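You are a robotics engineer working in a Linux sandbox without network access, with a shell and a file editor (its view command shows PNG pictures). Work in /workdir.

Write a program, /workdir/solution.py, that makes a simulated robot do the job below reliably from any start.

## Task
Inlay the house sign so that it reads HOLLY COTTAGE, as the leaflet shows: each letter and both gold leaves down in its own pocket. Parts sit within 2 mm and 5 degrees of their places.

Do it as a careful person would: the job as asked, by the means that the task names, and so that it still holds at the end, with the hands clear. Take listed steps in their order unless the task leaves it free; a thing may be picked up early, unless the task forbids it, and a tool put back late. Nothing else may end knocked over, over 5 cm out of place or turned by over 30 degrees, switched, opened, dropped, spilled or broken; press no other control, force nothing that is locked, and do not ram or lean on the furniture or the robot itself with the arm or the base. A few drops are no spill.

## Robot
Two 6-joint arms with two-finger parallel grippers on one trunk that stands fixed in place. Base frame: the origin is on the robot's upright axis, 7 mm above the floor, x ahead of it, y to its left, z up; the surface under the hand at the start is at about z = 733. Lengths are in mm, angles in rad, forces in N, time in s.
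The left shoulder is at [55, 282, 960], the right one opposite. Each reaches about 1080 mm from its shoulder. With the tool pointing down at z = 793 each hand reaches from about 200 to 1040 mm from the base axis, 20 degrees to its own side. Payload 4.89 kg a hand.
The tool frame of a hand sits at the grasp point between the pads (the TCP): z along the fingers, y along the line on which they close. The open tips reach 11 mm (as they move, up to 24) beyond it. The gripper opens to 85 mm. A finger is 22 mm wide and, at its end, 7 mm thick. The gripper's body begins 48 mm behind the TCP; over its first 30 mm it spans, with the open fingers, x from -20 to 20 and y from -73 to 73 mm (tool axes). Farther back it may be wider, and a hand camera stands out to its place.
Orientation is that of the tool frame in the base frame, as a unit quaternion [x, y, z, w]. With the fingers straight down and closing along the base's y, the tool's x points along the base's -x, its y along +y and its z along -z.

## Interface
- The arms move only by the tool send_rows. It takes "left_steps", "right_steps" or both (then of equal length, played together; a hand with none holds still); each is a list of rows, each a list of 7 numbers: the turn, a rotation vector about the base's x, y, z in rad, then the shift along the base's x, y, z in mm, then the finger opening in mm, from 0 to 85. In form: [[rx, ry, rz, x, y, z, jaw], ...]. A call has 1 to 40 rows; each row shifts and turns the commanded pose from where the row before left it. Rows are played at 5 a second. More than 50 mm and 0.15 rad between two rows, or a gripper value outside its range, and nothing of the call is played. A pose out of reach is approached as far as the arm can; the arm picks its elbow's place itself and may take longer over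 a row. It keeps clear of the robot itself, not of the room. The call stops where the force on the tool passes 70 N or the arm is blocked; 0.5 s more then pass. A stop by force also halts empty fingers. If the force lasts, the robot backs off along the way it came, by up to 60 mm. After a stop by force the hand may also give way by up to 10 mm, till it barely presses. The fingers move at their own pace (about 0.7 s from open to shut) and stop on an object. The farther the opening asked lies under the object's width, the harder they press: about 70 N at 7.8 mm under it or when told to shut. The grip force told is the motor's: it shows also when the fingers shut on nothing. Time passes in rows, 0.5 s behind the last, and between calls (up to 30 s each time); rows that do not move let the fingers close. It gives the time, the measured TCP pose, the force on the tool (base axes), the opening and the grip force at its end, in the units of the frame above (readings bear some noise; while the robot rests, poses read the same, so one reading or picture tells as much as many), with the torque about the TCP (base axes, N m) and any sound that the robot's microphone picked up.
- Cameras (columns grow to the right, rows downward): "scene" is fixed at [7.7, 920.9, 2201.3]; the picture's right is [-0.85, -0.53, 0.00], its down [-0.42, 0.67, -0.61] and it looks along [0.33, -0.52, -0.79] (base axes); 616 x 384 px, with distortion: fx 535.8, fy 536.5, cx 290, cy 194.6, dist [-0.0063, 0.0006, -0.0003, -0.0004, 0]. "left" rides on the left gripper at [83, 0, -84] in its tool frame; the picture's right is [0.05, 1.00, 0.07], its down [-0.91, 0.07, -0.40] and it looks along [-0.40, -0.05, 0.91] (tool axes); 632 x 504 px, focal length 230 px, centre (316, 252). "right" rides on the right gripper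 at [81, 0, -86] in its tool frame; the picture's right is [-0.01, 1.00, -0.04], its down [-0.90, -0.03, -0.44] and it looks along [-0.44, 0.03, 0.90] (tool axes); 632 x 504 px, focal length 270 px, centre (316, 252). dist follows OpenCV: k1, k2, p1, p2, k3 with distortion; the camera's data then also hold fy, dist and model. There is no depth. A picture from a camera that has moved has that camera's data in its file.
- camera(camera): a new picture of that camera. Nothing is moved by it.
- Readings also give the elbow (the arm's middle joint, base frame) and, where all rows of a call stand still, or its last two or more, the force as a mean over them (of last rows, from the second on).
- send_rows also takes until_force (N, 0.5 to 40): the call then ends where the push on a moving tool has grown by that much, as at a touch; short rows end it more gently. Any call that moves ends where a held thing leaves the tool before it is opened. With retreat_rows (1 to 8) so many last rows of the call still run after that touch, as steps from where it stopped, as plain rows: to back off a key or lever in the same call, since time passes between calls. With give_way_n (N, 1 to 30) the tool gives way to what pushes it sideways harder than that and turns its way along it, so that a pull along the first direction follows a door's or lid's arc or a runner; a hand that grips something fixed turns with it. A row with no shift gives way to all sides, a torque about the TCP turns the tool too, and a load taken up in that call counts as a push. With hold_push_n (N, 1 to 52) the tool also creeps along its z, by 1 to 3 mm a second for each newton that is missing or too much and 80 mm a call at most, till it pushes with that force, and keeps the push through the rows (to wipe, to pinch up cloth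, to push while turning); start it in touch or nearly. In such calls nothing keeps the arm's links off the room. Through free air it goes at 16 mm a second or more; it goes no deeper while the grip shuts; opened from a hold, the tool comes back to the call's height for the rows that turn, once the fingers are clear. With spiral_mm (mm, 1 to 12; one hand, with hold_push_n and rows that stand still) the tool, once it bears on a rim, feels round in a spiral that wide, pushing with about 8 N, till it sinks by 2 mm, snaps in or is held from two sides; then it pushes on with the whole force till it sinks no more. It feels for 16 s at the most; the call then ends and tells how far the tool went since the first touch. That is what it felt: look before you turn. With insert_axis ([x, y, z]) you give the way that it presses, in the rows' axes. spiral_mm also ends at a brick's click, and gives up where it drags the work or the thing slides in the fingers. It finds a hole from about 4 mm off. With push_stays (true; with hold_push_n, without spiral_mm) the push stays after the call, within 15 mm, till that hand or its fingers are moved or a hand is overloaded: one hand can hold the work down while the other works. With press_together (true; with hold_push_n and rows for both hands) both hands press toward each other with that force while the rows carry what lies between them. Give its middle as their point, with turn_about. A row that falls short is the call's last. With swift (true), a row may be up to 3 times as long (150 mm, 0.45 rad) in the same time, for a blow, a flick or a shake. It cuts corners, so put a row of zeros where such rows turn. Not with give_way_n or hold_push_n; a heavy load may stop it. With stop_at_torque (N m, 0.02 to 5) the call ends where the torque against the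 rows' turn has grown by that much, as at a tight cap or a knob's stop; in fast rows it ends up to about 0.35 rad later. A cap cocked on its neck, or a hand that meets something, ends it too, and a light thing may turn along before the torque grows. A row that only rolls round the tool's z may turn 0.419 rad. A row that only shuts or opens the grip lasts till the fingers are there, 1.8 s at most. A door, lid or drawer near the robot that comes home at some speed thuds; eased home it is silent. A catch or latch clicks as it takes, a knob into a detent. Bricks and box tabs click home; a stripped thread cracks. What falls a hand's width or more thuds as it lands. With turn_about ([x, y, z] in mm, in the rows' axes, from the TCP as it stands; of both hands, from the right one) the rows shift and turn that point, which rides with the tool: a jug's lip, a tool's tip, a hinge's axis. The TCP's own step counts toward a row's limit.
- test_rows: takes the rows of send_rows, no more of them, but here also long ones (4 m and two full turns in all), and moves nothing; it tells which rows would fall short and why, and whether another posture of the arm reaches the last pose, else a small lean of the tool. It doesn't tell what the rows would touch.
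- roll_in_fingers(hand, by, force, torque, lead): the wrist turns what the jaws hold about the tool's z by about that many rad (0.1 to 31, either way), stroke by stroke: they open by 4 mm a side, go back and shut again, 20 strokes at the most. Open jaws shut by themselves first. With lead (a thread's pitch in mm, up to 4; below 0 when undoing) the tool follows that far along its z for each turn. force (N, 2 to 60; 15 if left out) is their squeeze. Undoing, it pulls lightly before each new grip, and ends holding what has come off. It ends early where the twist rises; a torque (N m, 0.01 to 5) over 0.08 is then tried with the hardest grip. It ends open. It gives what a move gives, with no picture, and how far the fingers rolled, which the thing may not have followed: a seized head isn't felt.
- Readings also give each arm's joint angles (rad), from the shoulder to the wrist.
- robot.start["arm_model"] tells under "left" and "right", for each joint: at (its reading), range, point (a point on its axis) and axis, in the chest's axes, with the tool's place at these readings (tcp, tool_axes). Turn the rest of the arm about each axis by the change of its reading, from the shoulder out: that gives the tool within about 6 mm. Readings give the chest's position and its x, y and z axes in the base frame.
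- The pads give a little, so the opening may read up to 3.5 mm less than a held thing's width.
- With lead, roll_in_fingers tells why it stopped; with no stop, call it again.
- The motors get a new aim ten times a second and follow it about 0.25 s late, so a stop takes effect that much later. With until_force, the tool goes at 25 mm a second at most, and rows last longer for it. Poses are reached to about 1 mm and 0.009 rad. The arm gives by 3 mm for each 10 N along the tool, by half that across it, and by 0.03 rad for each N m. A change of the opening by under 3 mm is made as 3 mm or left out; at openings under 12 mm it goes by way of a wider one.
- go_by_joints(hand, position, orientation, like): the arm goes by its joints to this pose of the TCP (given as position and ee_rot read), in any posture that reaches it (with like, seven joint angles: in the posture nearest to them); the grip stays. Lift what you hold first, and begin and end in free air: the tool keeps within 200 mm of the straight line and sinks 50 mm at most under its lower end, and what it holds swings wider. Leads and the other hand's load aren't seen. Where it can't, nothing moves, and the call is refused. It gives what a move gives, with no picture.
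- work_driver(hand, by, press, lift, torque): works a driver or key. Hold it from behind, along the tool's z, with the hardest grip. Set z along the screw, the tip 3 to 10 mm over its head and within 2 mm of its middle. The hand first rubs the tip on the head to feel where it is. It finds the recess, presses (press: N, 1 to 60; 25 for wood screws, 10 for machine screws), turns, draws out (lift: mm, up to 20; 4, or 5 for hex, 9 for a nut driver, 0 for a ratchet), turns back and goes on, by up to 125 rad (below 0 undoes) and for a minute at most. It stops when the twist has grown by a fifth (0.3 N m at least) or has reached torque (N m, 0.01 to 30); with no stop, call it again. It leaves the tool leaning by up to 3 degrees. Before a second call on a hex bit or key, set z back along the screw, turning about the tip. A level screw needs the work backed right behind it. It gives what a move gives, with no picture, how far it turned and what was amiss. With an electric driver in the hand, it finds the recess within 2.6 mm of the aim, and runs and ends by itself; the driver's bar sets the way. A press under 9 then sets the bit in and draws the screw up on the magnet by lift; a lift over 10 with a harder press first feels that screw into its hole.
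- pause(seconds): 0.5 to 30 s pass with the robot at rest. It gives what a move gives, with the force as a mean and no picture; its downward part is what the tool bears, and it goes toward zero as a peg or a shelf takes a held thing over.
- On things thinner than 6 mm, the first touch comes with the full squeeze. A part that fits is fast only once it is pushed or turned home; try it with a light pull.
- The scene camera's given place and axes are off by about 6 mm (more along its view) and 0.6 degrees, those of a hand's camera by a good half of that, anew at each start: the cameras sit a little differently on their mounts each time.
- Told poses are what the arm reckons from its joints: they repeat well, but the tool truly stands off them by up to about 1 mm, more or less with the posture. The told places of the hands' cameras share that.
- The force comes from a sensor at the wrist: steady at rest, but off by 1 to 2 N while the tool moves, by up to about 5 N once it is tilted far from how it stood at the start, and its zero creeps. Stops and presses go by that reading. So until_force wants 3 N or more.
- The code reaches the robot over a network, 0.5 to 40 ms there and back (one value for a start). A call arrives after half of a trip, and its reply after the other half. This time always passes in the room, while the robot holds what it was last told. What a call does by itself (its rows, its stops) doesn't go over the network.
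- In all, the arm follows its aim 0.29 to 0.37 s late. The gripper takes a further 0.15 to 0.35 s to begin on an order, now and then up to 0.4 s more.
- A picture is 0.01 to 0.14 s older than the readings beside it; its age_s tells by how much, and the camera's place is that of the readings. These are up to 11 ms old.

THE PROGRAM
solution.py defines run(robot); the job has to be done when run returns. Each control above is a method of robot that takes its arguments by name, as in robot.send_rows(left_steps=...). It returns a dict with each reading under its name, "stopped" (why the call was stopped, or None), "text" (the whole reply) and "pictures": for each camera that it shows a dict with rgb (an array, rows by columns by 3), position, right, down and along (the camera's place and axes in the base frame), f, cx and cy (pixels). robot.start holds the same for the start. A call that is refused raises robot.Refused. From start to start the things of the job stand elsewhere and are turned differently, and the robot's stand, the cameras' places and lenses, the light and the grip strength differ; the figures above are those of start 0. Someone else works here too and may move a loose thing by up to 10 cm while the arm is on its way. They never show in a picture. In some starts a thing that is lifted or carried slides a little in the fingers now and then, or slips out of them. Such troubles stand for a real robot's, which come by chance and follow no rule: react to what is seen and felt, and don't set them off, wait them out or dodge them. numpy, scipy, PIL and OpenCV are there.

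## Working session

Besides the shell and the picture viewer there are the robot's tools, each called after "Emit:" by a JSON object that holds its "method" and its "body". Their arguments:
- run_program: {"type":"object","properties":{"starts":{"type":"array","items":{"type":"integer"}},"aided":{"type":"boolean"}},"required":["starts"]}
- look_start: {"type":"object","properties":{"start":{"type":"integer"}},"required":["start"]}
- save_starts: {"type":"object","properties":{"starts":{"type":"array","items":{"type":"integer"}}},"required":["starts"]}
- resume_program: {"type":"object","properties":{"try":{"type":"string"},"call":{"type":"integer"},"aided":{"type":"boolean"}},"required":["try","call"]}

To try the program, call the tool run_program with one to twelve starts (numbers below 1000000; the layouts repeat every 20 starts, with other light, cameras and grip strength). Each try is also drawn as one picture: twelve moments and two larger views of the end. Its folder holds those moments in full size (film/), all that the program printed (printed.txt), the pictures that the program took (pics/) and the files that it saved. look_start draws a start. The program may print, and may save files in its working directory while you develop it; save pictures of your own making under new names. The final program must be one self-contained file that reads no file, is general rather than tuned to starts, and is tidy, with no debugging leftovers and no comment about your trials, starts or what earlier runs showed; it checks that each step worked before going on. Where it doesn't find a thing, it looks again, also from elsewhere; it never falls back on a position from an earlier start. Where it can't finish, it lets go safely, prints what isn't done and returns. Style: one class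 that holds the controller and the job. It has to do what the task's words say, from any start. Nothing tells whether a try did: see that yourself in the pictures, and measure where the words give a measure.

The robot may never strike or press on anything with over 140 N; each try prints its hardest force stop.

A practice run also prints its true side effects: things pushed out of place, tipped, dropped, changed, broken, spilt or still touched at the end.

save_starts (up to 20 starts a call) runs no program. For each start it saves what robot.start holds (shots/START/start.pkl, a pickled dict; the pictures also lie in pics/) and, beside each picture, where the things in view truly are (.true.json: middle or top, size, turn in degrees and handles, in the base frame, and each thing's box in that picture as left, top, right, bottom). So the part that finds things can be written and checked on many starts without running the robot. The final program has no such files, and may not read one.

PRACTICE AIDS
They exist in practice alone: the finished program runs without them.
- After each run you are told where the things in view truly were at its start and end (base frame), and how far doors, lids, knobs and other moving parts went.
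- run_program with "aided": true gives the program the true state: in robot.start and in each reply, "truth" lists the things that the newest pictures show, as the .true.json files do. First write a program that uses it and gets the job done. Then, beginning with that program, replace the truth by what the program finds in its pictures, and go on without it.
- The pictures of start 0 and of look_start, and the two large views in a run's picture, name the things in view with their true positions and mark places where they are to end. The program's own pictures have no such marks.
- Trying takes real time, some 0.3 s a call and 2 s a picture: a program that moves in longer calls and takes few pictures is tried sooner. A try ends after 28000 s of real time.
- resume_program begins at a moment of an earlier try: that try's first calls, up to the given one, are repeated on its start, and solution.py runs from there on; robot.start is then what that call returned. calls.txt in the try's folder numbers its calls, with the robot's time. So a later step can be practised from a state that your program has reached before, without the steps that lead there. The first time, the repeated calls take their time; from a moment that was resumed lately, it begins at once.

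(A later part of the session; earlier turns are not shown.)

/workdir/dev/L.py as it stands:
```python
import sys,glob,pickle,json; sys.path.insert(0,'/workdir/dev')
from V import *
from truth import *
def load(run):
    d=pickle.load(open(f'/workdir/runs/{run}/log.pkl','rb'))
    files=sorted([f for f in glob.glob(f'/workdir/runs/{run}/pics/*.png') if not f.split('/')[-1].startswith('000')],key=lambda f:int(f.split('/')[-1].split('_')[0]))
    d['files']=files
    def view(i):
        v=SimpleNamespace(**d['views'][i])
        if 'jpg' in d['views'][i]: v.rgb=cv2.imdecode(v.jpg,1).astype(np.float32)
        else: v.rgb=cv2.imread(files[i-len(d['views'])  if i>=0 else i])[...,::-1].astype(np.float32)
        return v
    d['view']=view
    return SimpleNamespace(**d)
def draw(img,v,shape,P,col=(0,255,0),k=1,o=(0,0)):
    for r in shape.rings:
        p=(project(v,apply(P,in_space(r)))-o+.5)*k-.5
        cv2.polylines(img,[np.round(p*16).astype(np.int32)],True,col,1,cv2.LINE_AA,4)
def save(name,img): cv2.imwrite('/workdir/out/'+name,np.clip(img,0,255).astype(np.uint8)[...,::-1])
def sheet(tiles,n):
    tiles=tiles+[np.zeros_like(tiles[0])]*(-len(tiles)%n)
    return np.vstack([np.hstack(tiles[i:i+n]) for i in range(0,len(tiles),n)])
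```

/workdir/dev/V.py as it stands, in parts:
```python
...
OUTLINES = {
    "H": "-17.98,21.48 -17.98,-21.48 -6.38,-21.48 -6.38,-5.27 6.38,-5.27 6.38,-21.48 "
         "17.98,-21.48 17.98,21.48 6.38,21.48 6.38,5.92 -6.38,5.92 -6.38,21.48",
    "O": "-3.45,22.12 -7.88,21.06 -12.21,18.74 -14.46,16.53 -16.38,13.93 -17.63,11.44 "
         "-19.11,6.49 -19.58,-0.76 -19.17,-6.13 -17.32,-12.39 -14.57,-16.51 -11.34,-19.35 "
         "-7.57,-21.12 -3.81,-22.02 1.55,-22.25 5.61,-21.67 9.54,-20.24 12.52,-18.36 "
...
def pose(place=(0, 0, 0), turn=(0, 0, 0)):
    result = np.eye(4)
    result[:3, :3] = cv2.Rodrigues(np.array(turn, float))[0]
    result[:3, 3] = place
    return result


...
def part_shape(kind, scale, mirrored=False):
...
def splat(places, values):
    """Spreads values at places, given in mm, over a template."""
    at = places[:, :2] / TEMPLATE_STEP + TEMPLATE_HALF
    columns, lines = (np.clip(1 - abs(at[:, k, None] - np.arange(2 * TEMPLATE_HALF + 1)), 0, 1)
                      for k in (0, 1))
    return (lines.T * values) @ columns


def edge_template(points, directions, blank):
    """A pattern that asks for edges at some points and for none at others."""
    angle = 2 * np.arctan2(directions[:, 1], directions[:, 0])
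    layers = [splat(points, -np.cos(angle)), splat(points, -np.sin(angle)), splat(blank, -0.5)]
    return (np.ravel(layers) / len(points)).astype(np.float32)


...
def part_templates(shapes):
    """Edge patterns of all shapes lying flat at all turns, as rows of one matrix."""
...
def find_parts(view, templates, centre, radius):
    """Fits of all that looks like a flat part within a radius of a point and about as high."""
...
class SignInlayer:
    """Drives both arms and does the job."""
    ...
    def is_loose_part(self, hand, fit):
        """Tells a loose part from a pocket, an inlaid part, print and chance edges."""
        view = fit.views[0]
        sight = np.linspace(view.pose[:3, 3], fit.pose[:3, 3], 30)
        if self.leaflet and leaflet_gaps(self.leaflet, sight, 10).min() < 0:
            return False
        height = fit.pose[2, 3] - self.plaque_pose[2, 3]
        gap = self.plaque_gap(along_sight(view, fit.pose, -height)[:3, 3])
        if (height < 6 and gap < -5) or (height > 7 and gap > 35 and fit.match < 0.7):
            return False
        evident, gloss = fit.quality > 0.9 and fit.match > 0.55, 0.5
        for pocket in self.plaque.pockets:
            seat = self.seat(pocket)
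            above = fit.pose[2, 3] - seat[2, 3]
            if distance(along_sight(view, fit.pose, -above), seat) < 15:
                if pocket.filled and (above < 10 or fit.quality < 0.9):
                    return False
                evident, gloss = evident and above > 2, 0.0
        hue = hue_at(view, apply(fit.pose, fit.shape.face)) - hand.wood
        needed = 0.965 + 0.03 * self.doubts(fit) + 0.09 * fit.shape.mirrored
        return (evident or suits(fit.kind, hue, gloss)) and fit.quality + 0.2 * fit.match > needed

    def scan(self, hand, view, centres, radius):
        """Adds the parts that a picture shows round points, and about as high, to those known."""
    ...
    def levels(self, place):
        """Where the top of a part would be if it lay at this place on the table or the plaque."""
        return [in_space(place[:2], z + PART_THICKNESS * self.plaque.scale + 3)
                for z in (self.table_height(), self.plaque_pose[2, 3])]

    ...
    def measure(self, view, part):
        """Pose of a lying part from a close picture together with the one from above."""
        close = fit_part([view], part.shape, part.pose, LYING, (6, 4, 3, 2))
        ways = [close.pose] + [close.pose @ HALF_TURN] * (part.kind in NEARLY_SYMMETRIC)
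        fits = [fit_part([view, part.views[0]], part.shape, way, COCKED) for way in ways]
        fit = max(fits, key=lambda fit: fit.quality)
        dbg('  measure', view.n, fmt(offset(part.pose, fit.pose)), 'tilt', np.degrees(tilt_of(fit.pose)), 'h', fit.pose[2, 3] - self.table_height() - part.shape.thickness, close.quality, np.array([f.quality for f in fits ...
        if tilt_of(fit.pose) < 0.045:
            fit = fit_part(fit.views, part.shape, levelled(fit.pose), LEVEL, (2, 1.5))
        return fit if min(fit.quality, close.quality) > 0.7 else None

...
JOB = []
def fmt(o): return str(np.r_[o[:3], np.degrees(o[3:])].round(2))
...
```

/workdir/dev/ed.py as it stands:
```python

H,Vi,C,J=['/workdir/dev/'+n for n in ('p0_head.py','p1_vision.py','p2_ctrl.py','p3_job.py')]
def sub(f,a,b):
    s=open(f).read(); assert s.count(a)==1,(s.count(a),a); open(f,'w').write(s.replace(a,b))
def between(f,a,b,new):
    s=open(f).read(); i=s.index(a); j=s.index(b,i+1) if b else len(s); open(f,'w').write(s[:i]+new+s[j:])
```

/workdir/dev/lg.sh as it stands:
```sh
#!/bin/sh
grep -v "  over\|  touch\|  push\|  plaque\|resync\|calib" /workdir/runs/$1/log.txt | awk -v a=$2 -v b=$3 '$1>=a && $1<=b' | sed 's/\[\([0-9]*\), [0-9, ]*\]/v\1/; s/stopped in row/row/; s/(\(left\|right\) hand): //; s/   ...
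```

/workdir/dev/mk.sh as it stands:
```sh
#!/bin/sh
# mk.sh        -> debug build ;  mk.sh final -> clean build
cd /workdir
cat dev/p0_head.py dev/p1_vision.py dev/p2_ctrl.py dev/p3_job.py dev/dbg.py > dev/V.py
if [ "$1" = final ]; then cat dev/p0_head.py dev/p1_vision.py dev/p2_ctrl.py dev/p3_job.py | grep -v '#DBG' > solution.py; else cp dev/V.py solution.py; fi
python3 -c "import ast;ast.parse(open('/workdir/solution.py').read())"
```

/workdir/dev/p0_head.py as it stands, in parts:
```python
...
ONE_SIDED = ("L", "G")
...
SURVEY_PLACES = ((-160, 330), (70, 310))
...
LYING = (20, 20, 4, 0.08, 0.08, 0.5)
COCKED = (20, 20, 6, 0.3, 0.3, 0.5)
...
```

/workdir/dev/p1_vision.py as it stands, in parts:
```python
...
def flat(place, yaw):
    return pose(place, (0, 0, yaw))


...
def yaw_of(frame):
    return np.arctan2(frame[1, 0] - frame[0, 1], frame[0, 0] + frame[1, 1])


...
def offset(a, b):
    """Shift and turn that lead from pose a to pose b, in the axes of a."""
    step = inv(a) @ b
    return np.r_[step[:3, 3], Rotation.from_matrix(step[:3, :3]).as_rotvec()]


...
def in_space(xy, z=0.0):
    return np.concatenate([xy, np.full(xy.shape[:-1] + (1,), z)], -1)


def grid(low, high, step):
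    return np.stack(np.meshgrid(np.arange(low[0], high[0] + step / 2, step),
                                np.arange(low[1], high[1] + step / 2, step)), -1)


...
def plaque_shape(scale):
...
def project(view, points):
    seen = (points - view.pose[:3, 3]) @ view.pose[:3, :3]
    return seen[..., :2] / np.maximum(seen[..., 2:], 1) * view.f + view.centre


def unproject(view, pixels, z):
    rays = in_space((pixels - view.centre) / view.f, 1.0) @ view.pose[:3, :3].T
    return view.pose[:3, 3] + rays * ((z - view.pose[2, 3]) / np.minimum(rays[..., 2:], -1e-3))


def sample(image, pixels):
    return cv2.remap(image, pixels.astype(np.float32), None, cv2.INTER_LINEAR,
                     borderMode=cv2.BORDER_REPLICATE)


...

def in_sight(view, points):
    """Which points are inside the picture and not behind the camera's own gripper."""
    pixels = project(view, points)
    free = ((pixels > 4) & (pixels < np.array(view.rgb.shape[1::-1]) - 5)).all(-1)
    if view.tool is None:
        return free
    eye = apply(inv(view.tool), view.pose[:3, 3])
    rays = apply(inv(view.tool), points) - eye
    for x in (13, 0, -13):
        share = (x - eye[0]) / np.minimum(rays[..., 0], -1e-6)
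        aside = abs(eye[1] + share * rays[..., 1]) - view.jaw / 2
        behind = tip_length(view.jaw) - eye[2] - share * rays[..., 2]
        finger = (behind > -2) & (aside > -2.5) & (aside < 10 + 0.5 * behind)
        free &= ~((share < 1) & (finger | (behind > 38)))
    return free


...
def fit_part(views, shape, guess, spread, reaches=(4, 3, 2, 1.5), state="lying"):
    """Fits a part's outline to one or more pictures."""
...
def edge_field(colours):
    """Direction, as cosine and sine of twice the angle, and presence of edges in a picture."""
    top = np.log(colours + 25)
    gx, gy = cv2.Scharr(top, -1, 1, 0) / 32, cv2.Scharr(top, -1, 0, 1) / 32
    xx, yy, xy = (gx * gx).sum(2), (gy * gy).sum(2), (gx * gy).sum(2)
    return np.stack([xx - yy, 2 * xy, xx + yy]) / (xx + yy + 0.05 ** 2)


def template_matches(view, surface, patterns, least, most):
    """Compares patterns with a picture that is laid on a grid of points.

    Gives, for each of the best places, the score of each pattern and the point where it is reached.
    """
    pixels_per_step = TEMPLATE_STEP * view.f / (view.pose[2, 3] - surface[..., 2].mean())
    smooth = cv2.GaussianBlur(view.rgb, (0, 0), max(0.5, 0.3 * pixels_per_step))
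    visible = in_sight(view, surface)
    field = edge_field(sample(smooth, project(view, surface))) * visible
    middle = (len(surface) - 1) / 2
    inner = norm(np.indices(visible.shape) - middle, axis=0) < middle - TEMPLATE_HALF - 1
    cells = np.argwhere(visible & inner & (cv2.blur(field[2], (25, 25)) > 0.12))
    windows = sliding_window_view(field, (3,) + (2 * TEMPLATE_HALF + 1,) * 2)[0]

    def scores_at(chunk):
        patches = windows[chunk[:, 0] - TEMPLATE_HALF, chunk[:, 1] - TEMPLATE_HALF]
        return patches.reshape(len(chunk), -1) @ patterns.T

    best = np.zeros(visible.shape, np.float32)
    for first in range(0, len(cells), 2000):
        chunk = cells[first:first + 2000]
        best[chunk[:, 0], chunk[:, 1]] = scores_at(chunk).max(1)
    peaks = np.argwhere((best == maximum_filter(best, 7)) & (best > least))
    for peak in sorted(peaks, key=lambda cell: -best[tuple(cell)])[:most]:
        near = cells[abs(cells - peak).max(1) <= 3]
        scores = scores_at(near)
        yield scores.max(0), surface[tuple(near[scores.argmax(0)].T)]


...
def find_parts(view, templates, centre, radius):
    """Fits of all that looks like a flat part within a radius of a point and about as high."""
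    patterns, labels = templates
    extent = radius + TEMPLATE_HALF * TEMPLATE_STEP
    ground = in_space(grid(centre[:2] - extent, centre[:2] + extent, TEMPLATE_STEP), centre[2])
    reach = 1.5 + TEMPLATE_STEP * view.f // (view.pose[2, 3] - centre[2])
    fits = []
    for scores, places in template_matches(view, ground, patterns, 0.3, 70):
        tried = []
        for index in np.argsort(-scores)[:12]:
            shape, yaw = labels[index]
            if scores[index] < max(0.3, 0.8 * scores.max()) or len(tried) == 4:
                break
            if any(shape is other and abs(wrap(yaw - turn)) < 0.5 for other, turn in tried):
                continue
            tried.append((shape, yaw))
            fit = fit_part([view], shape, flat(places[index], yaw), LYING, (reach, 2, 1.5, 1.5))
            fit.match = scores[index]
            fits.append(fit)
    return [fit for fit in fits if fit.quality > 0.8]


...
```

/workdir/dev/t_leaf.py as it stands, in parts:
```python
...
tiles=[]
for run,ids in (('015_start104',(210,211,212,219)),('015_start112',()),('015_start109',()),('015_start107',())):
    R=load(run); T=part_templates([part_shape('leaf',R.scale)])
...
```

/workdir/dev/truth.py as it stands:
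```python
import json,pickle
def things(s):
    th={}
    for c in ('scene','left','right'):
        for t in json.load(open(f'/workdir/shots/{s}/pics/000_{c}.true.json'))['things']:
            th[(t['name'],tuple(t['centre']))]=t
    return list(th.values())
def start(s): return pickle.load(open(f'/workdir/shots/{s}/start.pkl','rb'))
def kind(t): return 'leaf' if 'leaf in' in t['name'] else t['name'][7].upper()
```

```bash
cd /workdir/dev && cat > t_leaf2.py <<'EOF'
from L import *
import V,time
def ef(th):
    def edge_field(colours):
        top = np.log(colours + 25)
        gx, gy = cv2.Scharr(top, -1, 1, 0) / 32, cv2.Scharr(top, -1, 0, 1) / 32
        xx, yy, xy = (gx * gx).sum(2), (gy * gy).sum(2), (gx * gy).sum(2)
        return np.stack([xx - yy, 2 * xy, xx + yy]) / (xx + yy + th ** 2)
    return edge_field
for run,ids in (('015_start104',(210,211,219,78)),('015_start112',(147,)),('015_start109',(123,138)),('015_start107',(163,175))):
    R=load(run); T=part_templates([part_shape(k,R.scale) for k in OUTLINES])
    for i in ids:
        v=R.view(i); z=v.plaque_pose[2,3]-7.5*R.scale+3; c=np.r_[v.pose[:2,3],z]; o=[]
        for th in (.05,.035,.025):
            V.edge_field=ef(th); t=time.time()
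            F=sorted(find_parts(v,T,c,100),key=lambda f:-f.quality)[:1]
            o.append(' '.join(f'{f.kind} {f.quality:.2f}/{f.match:.2f}' for f in F)+f' t{time.time()-t:.1f}')
        print(run,i,' | '.join(o))
EOF
python3 t_leaf2.py
```

```text
015_start104 210 leaf 0.97/0.37 t0.2 |  t0.2 |  t0.2
015_start104 211 leaf 0.98/0.47 t0.1 | leaf 0.98/0.39 t0.1 |  t0.2
015_start104 219 leaf 0.97/0.36 t0.1 |  t0.2 |  t0.2
015_start104 78 L 0.99/0.62 t0.2 | L 0.99/0.57 t0.2 | L 0.99/0.51 t0.2
015_start112 147 leaf 0.98/0.46 t0.1 | leaf 0.98/0.37 t0.1 |  t0.2
015_start109 123  t0.2 |  t0.2 |  t0.2
015_start109 138 leaf 0.98/0.41 t0.1 | leaf 0.98/0.32 t0.1 |  t0.2
015_start107 163 leaf 0.99/0.59 t0.2 | leaf 0.99/0.46 t0.2 | leaf 0.99/0.34 t0.2
015_start107 175  t0.1 |  t0.1 |  t0.2
```

```bash
cd /workdir/dev && sed -i 's/def ef(th):/def ef(th,pw):/; s/        return np.stack(\[xx - yy, 2 \* xy, xx + yy\]) \/ (xx + yy + th \*\* 2)/        f=np.stack([xx - yy, 2 * xy, xx + yy]) \/ (xx + yy + th ** 2); f[2]=(xx+yy)\/(xx+yy+pw**2); return f/; s/for th in (.05,.035,.025):/for th in ((.05,.05),(.07,.07),(.05,.08),(.05,.11)):/; s/ef(th);/ef(*th);/' t_leaf2.py && python3 t_leaf2.py; python3 - <<'EOF'
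from L import *
R=load('015_start109'); sh=part_shape('O',R.scale); T=part_templates([sh]); v0,v1=R.view(56),R.view(57)
F=sorted(find_parts(v0,T,np.array([607,-232,v0.plaque_pose[2,3]+16]),40),key=lambda f:-f.quality-.5*f.match)
print([(f.quality.round(2),f.match.round(2),np.degrees(yaw_of(f.pose)).round(1),f.pose[:3,3].round(1)) for f in F])
close=fit_part([v1],sh,F[0].pose,LYING,(6,4,3,2)); print(fmt(offset(F[0].pose,close.pose)),close.quality)
j=fit_part([v1,v0],sh,close.pose,COCKED); print(fmt(offset(F[0].pose,j.pose)),j.quality,[fit_part([v],sh,j.pose,(.01,)*3+(.0001,)*3,(1.5,)).quality for v in (v0,v1)])
j2=fit_part([v1,v0],sh,F[0].pose,COCKED); print(fmt(offset(F[0].pose,j2.pose)),j2.quality)
tiles=[]
for v in (v0,v1):
    c=project(v,j.pose[:3,3]).round(); img=cv2.resize(cv2.getRectSubPix(v.rgb.astype(np.uint8),(121,121),tuple(map(float,c))),None,fx=4,fy=4,interpolation=cv2.INTER_CUBIC); draw(img,v,sh,j.pose,(255,0,0),4,c-60); tiles.append(img)
save('a.png',sheet(tiles,2))
EOF
```

```text
015_start104 210 leaf 0.97/0.37 t0.2 | leaf 0.97/0.43 t0.1 | leaf 0.97/0.51 t0.1 | leaf 0.97/0.58 t0.0
015_start104 211 leaf 0.98/0.47 t0.1 | leaf 0.98/0.48 t0.1 | leaf 0.98/0.57 t0.1 | leaf 0.98/0.61 t0.0
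015_start104 219 leaf 0.97/0.36 t0.1 | leaf 0.97/0.41 t0.1 | leaf 0.97/0.50 t0.1 | leaf 0.97/0.56 t0.1
015_start104 78 L 0.99/0.62 t0.2 | L 0.99/0.64 t0.1 | L 0.99/0.69 t0.1 | L 0.99/0.72 t0.1
015_start112 147 leaf 0.98/0.46 t0.1 | leaf 0.98/0.48 t0.1 | leaf 0.98/0.59 t0.1 | leaf 0.98/0.64 t0.0
015_start109 123  t0.2 |  t0.1 |  t0.1 |  t0.1
015_start109 138 leaf 0.98/0.41 t0.1 | leaf 0.98/0.43 t0.1 | leaf 0.98/0.53 t0.1 | leaf 0.98/0.58 t0.1
015_start107 163 leaf 0.99/0.59 t0.2 | leaf 0.99/0.68 t0.2 | leaf 0.99/0.72 t0.1 | leaf 0.99/0.78 t0.1
015_start107 175  t0.1 |  t0.1 | leaf 0.97/0.38 t0.1 | leaf 0.97/0.46 t0.1
[(np.float64(0.98), np.float32(0.82), np.float64(174.4), array([ 607.3, -231.6,  773.2])), (np.float64(0.97), np.float32(0.81), np.float64(-5.1), array([ 607.3, -231.6,  773.1]))]
[ 0.81  0.15 -0.7   0.16  1.07  0.28] 0.8952115713620313
[ 0.26 -0.06 -1.01 -0.03 -0.19  3.47] 0.6542627983436413 [np.float64(0.7583521233511047), np.float64(0.5608232049947257)]
[ 0.21 -0.04 -0.94  0.03 -0.74  3.19] 0.6526413127304412
```

View /workdir/out/a.png

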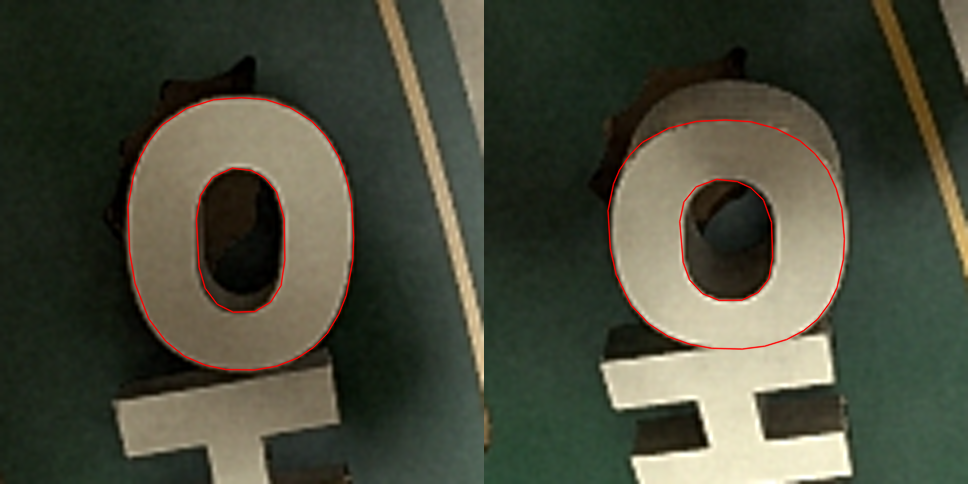

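```bash
cd /workdir/dev && python3 - <<'EOF'
from ed import *
sub(Vi,'''    return np.stack([xx - yy, 2 * xy, xx + yy]) / (xx + yy + 0.05 ** 2)''','''    return np.stack([layer / (xx + yy + faint ** 2)
                     for layer, faint in ((xx - yy, 0.05), (2 * xy, 0.05), (xx + yy, 0.08))])''')
sub(Vi,'(cv2.blur(field[2], (25, 25)) > 0.12)','(cv2.blur(field[2], (25, 25)) > 0.07)')
sub(Vi,'''def in_sight(view, points):''','''def reconciled(view, point, other, other_point):
    """A view shifted by up to 2 mm, so that its line of sight to a point meets that of another."""
    across = np.cross(point - view.pose[:3, 3], other_point - other.pose[:3, 3])
    across /= norm(across)
    view = copy(view)
    view.pose = pose(across * np.clip(across @ (other_point - point), -2, 2)) @ view.pose
    return view


def in_sight(view, points):''')
sub(J,'''        fits = [fit_part([view, part.views[0]], part.shape, way, COCKED) for way in ways]''','''        above = reconciled(part.views[0], part.pose[:3, 3], view, close.pose[:3, 3])
        fits = [fit_part([view, above], part.shape, way, COCKED) for way in ways]''')
EOF
cd .. && sh dev/mk.sh && cd dev && cat truth.py && cat > t_sv2.py <<'EOF'
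from L import *
import re,time
from multiprocessing import Pool
def one(run):
    s=int(run.split('start')[1]); R=load(run); J=SignInlayer(SimpleNamespace(start=start(s))); JOB[:]=[J]
    J.plaque=plaque_shape(R.scale); J.leaflet=SimpleNamespace(**R.leaflet) if getattr(R,'leaflet',None) else None
    for h in J.hands: h.wood=R.wood[h.name]; h.table=R.table[h.name]
    J.templates=part_templates([part_shape(k,R.scale) for k in OUTLINES]+[part_shape(k,R.scale,True) for k in ONE_SIDED])
    ids=[int(l.split()[2]) for l in open(f'/workdir/runs/{run}/log.txt') if ' scan ' in l][:4]; t=time.time()
    TT=[(kind(x),np.array(x['centre'][:2])) for x in things(s) if 'inlay' in x['name']]; tr=[]; fa=[]
    for i,(ahead,aside) in zip(ids,SURVEY_PLACES*2):
        v=R.view(i); v.n=i; J.plaque_pose=v.plaque_pose; h=J.hands[v.hand=='right']
        J.scan(h,v,J.levels(v.plaque_pose[:3,3]+(ahead,aside*h.side,0))[:1],290)
    for f in J.parts:
        ok=any(k==f.kind and norm(p-f.pose[:2,3])<15 for k,p in TT)
        (tr if ok else fa).append((round(float(f.quality+.2*f.match),2),f.kind,f.awkward,*f.pose[:2,3].round().astype(int).tolist()))
    return f'{run} t{time.time()-t:.0f} true {len(tr)}/{len(TT)} min {min(tr)[:2]} false {fa}'
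if __name__=='__main__':
    for o in Pool(2).map(one,[r.split('/')[-1] for r in sorted(glob.glob('/workdir/runs/01[23]_*'))]): print(o)
EOF
OMP_NUM_THREADS=1 python3 t_sv2.py; python3 - <<'EOF'
from L import *
R=load('015_start109'); v=R.view(123); sh=part_shape('leaf',R.scale); z=v.plaque_pose[2,3]-7.5*R.scale; c=np.r_[v.pose[:2,3],z]; p=unproject(v,project(v,c)+(-12,35+5),z)
F=sorted([fit_part([v],sh,flat(p,y),LYING,(6,4,3,2,1.5)) for y in np.arange(0,6.28,.1)],key=lambda f:-f.quality)
print([f.quality.round(2) for f in F[:4]],F[0].pose[:3,3],c)
EOF
sh lg.sh 015_start109 1045 1075
```

```text
import json,pickle
def things(s):
    th={}
    for c in ('scene','left','right'):
        for t in json.load(open(f'/workdir/shots/{s}/pics/000_{c}.true.json'))['things']:
            th[(t['name'],tuple(t['centre']))]=t
    return list(th.values())
def start(s): return pickle.load(open(f'/workdir/shots/{s}/start.pkl','rb'))
def kind(t): return 'leaf' if 'leaf in' in t['name'] else t['name'][7].upper()
012_start21 t8 true 14/14 min (1.12, 'E') false []
012_start24 t8 true 13/14 min (1.12, 'A') false [(0.98, 'L', False, 747, 165), (0.98, 'L', False, 737, -178)]
012_start28 t7 true 14/14 min (1.02, 'leaf') false []
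012_start33 t8 true 14/14 min (1.0, 'leaf') false [(0.97, 'L', False, 853, 255)]
012_start34 t7 true 12/14 min (1.03, 'H') false []
012_start39 t7 true 14/14 min (1.1, 'A') false []
013_start1 t7 true 14/14 min (1.13, 'E') false []
013_start39 t7 true 14/14 min (1.09, 'A') false []
[np.float64(0.97), np.float64(0.97), np.float64(0.97), np.float64(0.97)] [466.4   -9.26 750.44] [468.95  17.66 749.98]
 1048 laid [ 0.38 0.73 0.15 -0.21 -0.15 -0.21] row 5 the force 
 1052 plan left leaf [467. -9.] insert 0.10 tilt 0 rest 0 room 8 g 0.00
 1056 scan 123 
 1056 PHANTOM
 1059 scan 124 L(598,-120,43|0.96,0.34)
 1059 MIRRORED L
 1066 scan 125 
```

```bash
cd /workdir/dev && python3 - <<'EOF'
from ed import *
sub(C,'needed = 0.965 +','needed = 0.985 +')
sub(Vi,'template_matches(view, ground, patterns, 0.3, 70)','template_matches(view, ground, patterns, 0.2, 70)')
sub(Vi,'scores[index] < max(0.3, 0.8 * scores.max())','scores[index] < 0.8 * scores.max()')
EOF
cd .. && sh dev/mk.sh && cd dev && python3 - <<'EOF'
from L import *
import time
R=load('015_start109'); T=part_templates([part_shape(k,R.scale) for k in OUTLINES]); T1=part_templates([part_shape('leaf',R.scale)])
for i in (123,124,125):
    v=R.view(i); c=np.array([467,-9,753.]); t=time.time()
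    print([(f.kind,f.quality.round(2),f.match.round(2)) for f in find_parts(v,T,c,150)][:3],time.time()-t,[(f.kind,f.quality.round(2),f.match.round(2)) for f in find_parts(v,T1,c,50)][:1])
EOF
```

```text
[('Y', np.float64(0.97), np.float32(0.75)), ('leaf', np.float64(0.84), np.float32(0.58))] 0.8789215087890625 []
[('Y', np.float64(0.88), np.float32(0.76)), ('leaf', np.float64(0.97), np.float32(0.55)), ('leaf', np.float64(0.87), np.float32(0.54))] 0.47004055976867676 [('leaf', np.float64(0.97), np.float32(0.61))]
[('Y', np.float64(0.98), np.float32(0.82)), ('leaf', np.float64(0.85), np.float32(0.58)), ('leaf', np.float64(0.84), np.float32(0.57))] 0.8474533557891846 [('leaf', np.float64(0.98), np.float32(0.6))]
```

```bash
cd /workdir/dev && python3 - <<'EOF'
from L import *
R=load('015_start109'); sh=part_shape('leaf',R.scale); pat,lab=part_templates([sh]); v=R.view(123); c=np.array([467,-9,753.])
g=in_space(grid(c[:2]-80,c[:2]+80,1.5),c[2])
for s,p in list(template_matches(v,g,pat,0.05,3)):
    for i in np.argsort(-s)[:3]:
        f=fit_part([v],sh,flat(p[i],lab[i][1]),LYING,(3.5,2,1.5,1.5)); print(s[i].round(2),p[i],np.degrees(lab[i][1]),f.quality.round(2))
col=sample(cv2.GaussianBlur(v.rgb,(0,0),.7),project(v,g)); F=edge_field(col)
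save('a.png',cv2.resize(np.hstack([col,np.dstack([np.hypot(F[0],F[1])]*3)*255,np.dstack([F[2]]*3)*255]),None,fx=3,fy=3,interpolation=0))
EOF
```

```text
0.12 [466.5  -9.5 753. ] 270.0 0.97
0.1 [466.5  -9.5 753. ] 90.0 0.87
-0.11 [466.5  -9.5 753. ] 262.5 0.97
0.1 [451.5  25.  753. ] 90.0 0.22
0.1 [451.5  25.  753. ] 270.0 0.2
0.08 [447.   23.5 753. ] 105.00000000000001 0.19
0.09 [442.5 -23.  753. ] 67.5 0.27
0.07 [442.5 -27.5 753. ] 82.5 0.25
0.06 [442.5 -23.  753. ] 247.50000000000003 0.3
```

View /workdir/out/a.png

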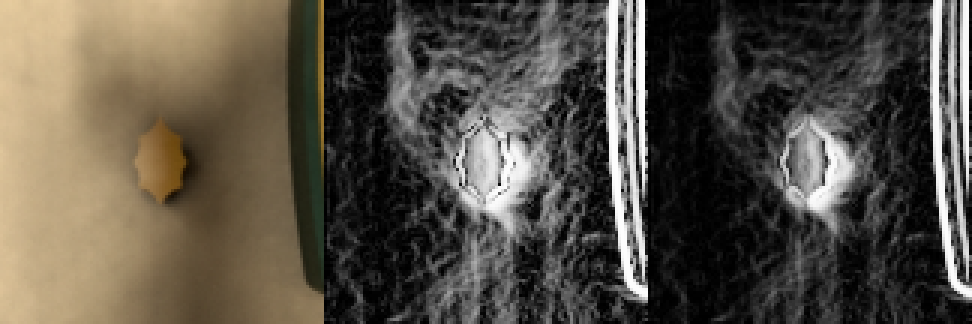

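```bash
cd /workdir/dev && python3 - <<'EOF'
from ed import *
from V import *
print({k:round(len(part_shape(k,.95).face)/len(part_shape(k,.95).points)/2,2) for k in OUTLINES})
sub(Vi,'''    layers = [splat(points, -np.cos(angle)), splat(points, -np.sin(angle)), splat(blank, -0.5)]
    return (np.ravel(layers) / len(points)).astype(np.float32)''','''    layers = [splat(points, -wave(angle) / len(points)) for wave in (np.cos, np.sin)]
    return np.ravel(layers + [splat(blank, -0.6 / max(1, len(blank)))]).astype(np.float32)''')
sub(Vi,'template_matches(view, ground, patterns, 0.2, 70)','template_matches(view, ground, patterns, 0.27, 70)')
EOF
cd .. && sh dev/mk.sh && cd dev && OMP_NUM_THREADS=1 python3 t_sv2.py && cp p?_*.py bak/
```

```text
{'H': 0.66, 'O': 0.56, 'L': 0.69, 'Y': 0.53, 'C': 0.48, 'T': 0.69, 'A': 0.63, 'G': 0.49, 'E': 0.64, 'leaf': 0.93}
012_start21 t8 true 14/14 min (1.12, 'E') false []
012_start24 t8 true 13/14 min (1.12, 'A') false []
012_start28 t8 true 14/14 min (1.03, 'leaf') false []
012_start33 t9 true 14/14 min (1.01, 'leaf') false [(0.99, 'L', False, 785, -119)]
012_start34 t9 true 12/14 min (1.04, 'H') false []
012_start39 t7 true 14/14 min (1.1, 'A') false []
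013_start1 t6 true 14/14 min (1.13, 'E') false []
013_start39 t7 true 14/14 min (1.09, 'A') false []
```

Emit:
{"method": "run_program", "body": {"starts": [115,116,118,122]}}

```text
start 115: the program ran to its end; ended at 1169 s after 577 calls; force stops 0; side effects: none; picture: runs/016_start115/film.png
truly, at the start (base frame, mm): house sign plaque middle [654.0, -203.0, 752.0], turned -19.0 degrees; letter h inlay middle [827.0, 139.0, 761.0], turned -171.0 degrees; letter o inlay middle [722.0, 34.0, 755.0], turned -30.0 degrees; letter l inlay middle [666.0, -480.0, 755.0], turned -3.0 degrees; letter l inlay middle [634.0, -536.0, 755.0], turned 153.0 degrees; letter y inlay middle [408.0, -495.0, 749.0], turned -155.0 degrees; letter c inlay middle [677.0, 118.0, 755.0], turned 175.0 degrees; letter o inlay middle [789.0, -3.0, 755.0], turned 17.0 degrees; letter t inlay middle [588.0, 76.0, 749.0], turned -127.0 degrees; letter t inlay middle [449.0, -432.0, 749.0], turned -161.0 degrees; letter a inlay middle [731.0, -503.0, 755.0], turned -90.0 degrees; letter g inlay middle [568.0, -504.0, 755.0], turned -8.0 degrees; letter e inlay middle [768.0, 116.0, 755.0], turned -129.0 degrees; holly leaf inlay middle [844.0, 40.0, 755.0], turned -95.0 degrees; holly leaf inlay middle [657.0, -620.0, 755.0], turned -8.0 degrees; second letter board middle [640.0, -536.0, 748.0], turned -108.0 degrees
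truly, at the end (base frame, mm): house sign plaque middle [654.0, -203.0, 752.0], turned -19.0 degrees; letter h inlay middle [596.0, -156.0, 765.0], turned -19.0 degrees; letter o inlay middle [632.0, -168.0, 765.0], turned 162.0 degrees; letter l inlay middle [666.0, -180.0, 765.0], turned -19.0 degrees; letter l inlay middle [697.0, -191.0, 765.0], turned -19.0 degrees; letter y inlay middle [727.0, -202.0, 765.0], turned -19.0 degrees; letter c inlay middle [536.0, -205.0, 765.0], turned -18.0 degrees; letter o inlay middle [573.0, -217.0, 765.0], turned -20.0 degrees; letter t inlay middle [609.0, -230.0, 765.0], turned -19.0 degrees; letter t inlay middle [643.0, -242.0, 765.0], turned 161.0 degrees; letter a inlay middle [675.0, -253.0, 765.0], turned 161.0 degrees; letter g inlay middle [712.0, -266.0, 765.0], turned -19.0 degrees; letter e inlay middle [746.0, -278.0, 765.0], turned -19.0 degrees; holly leaf inlay middle [772.0, -217.0, 765.0], turned 21.0 degrees; holly leaf inlay middle [552.0, -140.0, 765.0], turned 120.0 degrees; second letter board middle [640.0, -536.0, 748.0], turned -108.0 degrees
All parts are in their pockets.
117:LOST 182:LOST 329:LOST 390:LOST 453:LOST 511:LOST 616:LOST 675:LOST 742:LOST 806:LOST 891:LOST 953:LOST 1114:LOST
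sim 1169.4 real 1170 cpu 172 pics 128

start 116: the program ran to its end; ended at 1125 s after 565 calls; force stops 0; side effects: none; picture: runs/016_start116/film.png
truly, at the start (base frame, mm): house sign plaque middle [700.0, 58.0, 744.0], turned -149.0 degrees; letter h inlay middle [509.0, 244.0, 740.0], turned 104.0 degrees; letter o inlay middle [779.0, 311.0, 746.0], turned -26.0 degrees; letter l inlay middle [673.0, 384.0, 746.0], turned -43.0 degrees; letter l inlay middle [809.0, -293.0, 746.0], turned 174.0 degrees; letter y inlay middle [754.0, -158.0, 740.0], turned -179.0 degrees; letter c inlay middle [845.0, -210.0, 746.0], turned 78.0 degrees; letter o inlay middle [527.0, 343.0, 740.0], turned -143.0 degrees; letter t inlay middle [638.0, 257.0, 746.0], turned 40.0 degrees; letter t inlay middle [635.0, -195.0, 740.0], turned 29.0 degrees; letter a inlay middle [696.0, 291.0, 746.0], turned 85.0 degrees; letter g inlay middle [653.0, -361.0, 740.0], turned -130.0 degrees; letter e inlay middle [784.0, -228.0, 746.0], turned 36.0 degrees; holly leaf inlay middle [763.0, 423.0, 750.0], turned 179.0 degrees; holly leaf inlay middle [913.0, -257.0, 746.0], turned 140.0 degrees; first letter board middle [689.0, 337.0, 738.0], turned -73.0 degrees
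truly, at the end (base frame, mm): house sign plaque middle [700.0, 57.0, 744.0], turned -149.0 degrees; letter h inlay middle [781.0, 73.0, 758.0], turned -149.0 degrees; letter o inlay middle [745.0, 51.0, 758.0], turned 30.0 degrees; letter l inlay middle [680.0, 12.0, 758.0], turned -149.0 degrees; letter l inlay middle [711.0, 30.0, 758.0], turned -149.0 degrees; letter y inlay middle [650.0, -6.0, 758.0], turned -149.0 degrees; letter c inlay middle [781.0, 157.0, 758.0], turned -149.0 degrees; letter o inlay middle [745.0, 136.0, 758.0], turned 31.0 degrees; letter t inlay middle [674.0, 94.0, 758.0], turned -149.0 degrees; letter t inlay middle [709.0, 114.0, 758.0], turned -149.0 degrees; letter a inlay middle [643.0, 74.0, 758.0], turned -149.0 degrees; letter g inlay middle [605.0, 51.0, 758.0], turned -149.0 degrees; letter e inlay middle [571.0, 31.0, 758.0], turned -149.0 degrees; holly leaf inlay middle [825.0, 98.0, 758.0], turned -10.0 degrees; holly leaf inlay middle [605.0, -34.0, 758.0], turned -109.0 degrees; yellow cloth middle [400.0, 650.0, 752.0], its own corners [[482.0, 721.0, 733.0], [392.0, 663.0, 733.0], [296.0, 553.0, 733.0], [390.0, 750.0, 733.0]], 28% lying open
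All parts are in their pockets.
142:LOST 198:LOST 202:MIRRORED 377:LOST 528:LOST 579:LOST 768:LOST 855:LOST 902:PHANTOM 934:LOST 1083:MEASURE
sim 1125.3 real 1101 cpu 202 pics 133

start 118: the program ran to its end; ended at 1595 s after 761 calls; force stops 2, the hardest at 70 N; side effects: none; picture: runs/016_start118/film.png
truly, at the start (base frame, mm): house sign plaque middle [692.0, -21.0, 748.0], turned -152.0 degrees; letter h inlay middle [516.0, 181.0, 744.0], turned 97.0 degrees; letter o inlay middle [722.0, -407.0, 751.0], turned -16.0 degrees; letter l inlay middle [747.0, 369.0, 751.0], turned -162.0 degrees; letter l inlay middle [772.0, -344.0, 751.0], turned -165.0 degrees; letter y inlay middle [583.0, -314.0, 744.0], turned 115.0 degrees; letter c inlay middle [727.0, 292.0, 751.0], turned 87.0 degrees; letter o inlay middle [500.0, 266.0, 744.0], turned 8.0 degrees; letter t inlay middle [559.0, 283.0, 744.0], turned 24.0 degrees; letter t inlay middle [614.0, -404.0, 744.0], turned -45.0 degrees; letter a inlay middle [861.0, -264.0, 751.0], turned 159.0 degrees; letter g inlay middle [766.0, 234.0, 751.0], turned 170.0 degrees; letter e inlay middle [789.0, -253.0, 751.0], turned 143.0 degrees; holly leaf inlay middle [808.0, 357.0, 751.0], turned 78.0 degrees; holly leaf inlay middle [867.0, -344.0, 751.0], turned -69.0 degrees; first letter board middle [730.0, 319.0, 743.0], turned -103.0 degrees
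truly, at the end (base frame, mm): house sign plaque middle [695.0, -22.0, 748.0], turned -152.0 degrees; letter h inlay middle [774.0, -11.0, 762.0], turned 28.0 degrees; letter o inlay middle [742.0, 53.0, 762.0], turned 27.0 degrees; letter l inlay middle [672.0, -65.0, 762.0], turned -152.0 degrees; letter l inlay middle [704.0, -49.0, 762.0], turned -152.0 degrees; letter y inlay middle [642.0, -81.0, 762.0], turned -152.0 degrees; letter c inlay middle [779.0, 72.0, 762.0], turned -152.0 degrees; letter o inlay middle [738.0, -31.0, 762.0], turned -152.0 degrees; letter t inlay middle [706.0, 34.0, 762.0], turned -152.0 degrees; letter t inlay middle [672.0, 15.0, 762.0], turned 27.0 degrees; letter a inlay middle [639.0, -2.0, 762.0], turned 28.0 degrees; letter g inlay middle [601.0, -22.0, 762.0], turned -152.0 degrees; letter e inlay middle [567.0, -41.0, 762.0], turned -152.0 degrees; holly leaf inlay middle [597.0, -106.0, 762.0], turned -111.0 degrees; holly leaf inlay middle [818.0, 12.0, 762.0], turned -12.0 degrees
All parts are in their pockets.
122:LOST 166:MEASURE 222:LOST 227:MIRRORED 278:PICK 504:LOST 568:LOST 630:LOST 651:BLOCKED 651:PICK 668:BLOCKED 668:PICK 685:PICK 700:PICK 718:BLOCKED 718:PICK 728:PHANTOM 861:LOST 931:LOST 1007:LOST 1191:LOST 1439:LOST 1528:LOST
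sim 1595.4 real 1523 cpu 310 pics 183

start 122: the program ran to its end; ended at 550 s after 274 calls; force stops 0; side effects: the hand isn't clear of holly l3; picture: runs/016_start122/film.png
truly, at the start (base frame, mm): house sign plaque middle [634.0, 45.0, 744.0], turned -18.0 degrees; letter h inlay middle [562.0, 387.0, 741.0], turned -83.0 degrees; letter o inlay middle [707.0, 265.0, 746.0], turned -92.0 degrees; letter l inlay middle [737.0, 366.0, 746.0], turned -120.0 degrees; letter l inlay middle [753.0, -407.0, 746.0], turned -68.0 degrees; letter y inlay middle [623.0, 277.0, 746.0], turned -71.0 degrees; letter c inlay middle [820.0, -304.0, 746.0], turned -86.0 degrees; letter o inlay middle [685.0, -394.0, 746.0], turned 100.0 degrees; letter t inlay middle [764.0, -317.0, 746.0], turned 124.0 degrees; letter t inlay middle [512.0, -216.0, 741.0], turned -138.0 degrees; letter a inlay middle [771.0, 209.0, 746.0], turned -23.0 degrees; letter g inlay middle [544.0, -325.0, 741.0], turned -100.0 degrees; letter e inlay middle [676.0, 322.0, 746.0], turned -130.0 degrees; holly leaf inlay middle [763.0, 287.0, 746.0], turned -161.0 degrees; holly leaf inlay middle [794.0, -426.0, 746.0], turned -65.0 degrees; first letter board middle [716.0, 300.0, 738.0], turned -104.0 degrees
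truly, at the end (base frame, mm): house sign plaque middle [634.0, 45.0, 744.0], turned -18.0 degrees; letter h inlay middle [567.0, 97.0, 759.0], turned -18.0 degrees; letter o inlay middle [609.0, 83.0, 759.0], turned -17.0 degrees; letter l inlay middle [649.0, 71.0, 759.0], turned -18.0 degrees; letter l inlay middle [389.0, -72.0, 741.0], turned -136.0 degrees; letter y inlay middle [623.0, 277.0, 746.0], turned -71.0 degrees; letter c inlay middle [820.0, -304.0, 746.0], turned -86.0 degrees; letter o inlay middle [685.0, -394.0, 746.0], turned 100.0 degrees; letter t inlay middle [764.0, -317.0, 746.0], turned 124.0 degrees; letter t inlay middle [512.0, -216.0, 741.0], turned -138.0 degrees; letter a inlay middle [771.0, 209.0, 746.0], turned -23.0 degrees; letter g inlay middle [544.0, -325.0, 741.0], turned -100.0 degrees; letter e inlay middle [676.0, 322.0, 746.0], turned -130.0 degrees; holly leaf inlay middle [763.0, 287.0, 746.0], turned -161.0 degrees; holly leaf inlay middle [794.0, -426.0, 746.0], turned -65.0 degrees; blue t-shirt middle [578.0, -779.0, 773.0], its own corners (two of the hem, then the upper outer ends) [[586.0, -661.0, 734.0], [597.0, -790.0, 734.0], [472.0, -681.0, 735.0], [647.0, -705.0, 734.0]], the middle of its top edge [557.0, -913.0, 738.0], 13% lying open
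ROP_TEST else 1600) or sum(l.split()[1].isupper() for l in LOG) > (60 if DROP_TEST else 30): raise KeyError("watchdog")
                                                                                                                                    ^^^^^^^^^^^^^^^^^^^^^^^^^^
KeyError: 'watchdog'

148:LOST 250:LOST 256:MIRRORED 387:BLOCKED 394:BLOCKED 397:BLOCKED 398:BLOCKED 400:BLOCKED 402:BLOCKED 403:BLOCKED 404:BLOCKED 405:BLOCKED 406:BLOCKED 407:BLOCKED 407:PHANTOM 409:BLOCKED 411:BLOCKED 414:BLOCKED 415:BLOCKED 416:BLOCKED 417:BLOCKED 418:BLOCKED 436:BLOCKED 437:BLOCKED 438:BLOCKED 440:BLOCKED 441:BLOCKED 456:BLOCKED 459:BLOCKED 464:BLOCKED 465:BLOCKED 466:BLOCKED 466:BLOCKED 467:BLOCKED 474:BLOCKED 476:BLOCKED 478:BLOCKED 478:BLOCKED 479:BLOCKED 480:BLOCKED 481:BLOCKED 499:BLOCKED 500:BLOCKED 501:BLOCKED 502:BLOCKED 502:BLOCKED 520:BLOCKED 522:BLOCKED 522:BLOCKED 525:BLOCKED 526:BLOCKED 527:BLOCKED 528:BLOCKED 529:BLOCKED 542:BLOCKED 544:BLOCKED 546:BLOCKED 548:BLOCKED 549:BLOCKED 550:BLOCKED 550:CRASH
sim 549.9 real 556 cpu 156 pics 86
```

```bash
cd /workdir; ls dev runs | head -80; wc -l dev/p?_*.py dev/dbg.py; cat dev/mk.sh; cat dev/lg.sh; cat dev/ed.py
```

```text
dev:
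L.py
V.py
ba.py
ba2.py
bak
crop.py
dbg.py
e1.py
e2.py
e3.py
e4.py
e5.py
e6.py
e7.py
e8.py
ed.py
exp1.py
explore_base.py
geo.py
leaf.py
lg.sh
list.py
mk.sh
model.py
outlines.txt
p0_head.py
p1_vision.py
p2_ctrl.py
p3_job.py
parts.py
poly.py
show.py
show_held.py
st.py
t_a.py
t_col.py
t_h.py
t_in.py
t_leaf.py
t_leaf2.py
t_leaflet.py
t_lf.py
t_lo.py
t_map.py
t_plan.py
t_plq.py
t_reach.py
t_sv.py
t_sv2.py
t_tb.py
truth.py
vis0.py

runs:
002_start0
003_start0
005_start0
006_start2
007_start1
007_start14
007_start6
007_start8
008_start14
008_start8
009_start0
009_start1
009_start11
009_start13
009_start14
009_start3
009_start5
009_start6
010_start0
010_start13
010_start6
011_start20
011_start25
011_start28
011_start33
  140 dev/p0_head.py
  855 dev/p1_vision.py
  451 dev/p2_ctrl.py
  416 dev/p3_job.py
   61 dev/dbg.py
 1923 total
#!/bin/sh
# mk.sh        -> debug build ;  mk.sh final -> clean build
cd /workdir
cat dev/p0_head.py dev/p1_vision.py dev/p2_ctrl.py dev/p3_job.py dev/dbg.py > dev/V.py
if [ "$1" = final ]; then cat dev/p0_head.py dev/p1_vision.py dev/p2_ctrl.py dev/p3_job.py | grep -v '#DBG' > solution.py; else cp dev/V.py solution.py; fi
python3 -c "import ast;ast.parse(open('/workdir/solution.py').read())"
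#!/bin/sh
grep -v "  over\|  touch\|  push\|  plaque\|resync\|calib" /workdir/runs/$1/log.txt | awk -v a=$2 -v b=$3 '$1>=a && $1<=b' | sed 's/\[\([0-9]*\), [0-9, ]*\]/v\1/; s/stopped in row/row/; s/(\(left\|right\) hand): //; s/  */ /g' | cut -c1-${4:-150}

H,Vi,C,J=['/workdir/dev/'+n for n in ('p0_head.py','p1_vision.py','p2_ctrl.py','p3_job.py')]
def sub(f,a,b):
    s=open(f).read(); assert s.count(a)==1,(s.count(a),a); open(f,'w').write(s.replace(a,b))
def between(f,a,b,new):
    s=open(f).read(); i=s.index(a); j=s.index(b,i+1) if b else len(s); open(f,'w').write(s[:i]+new+s[j:])
```

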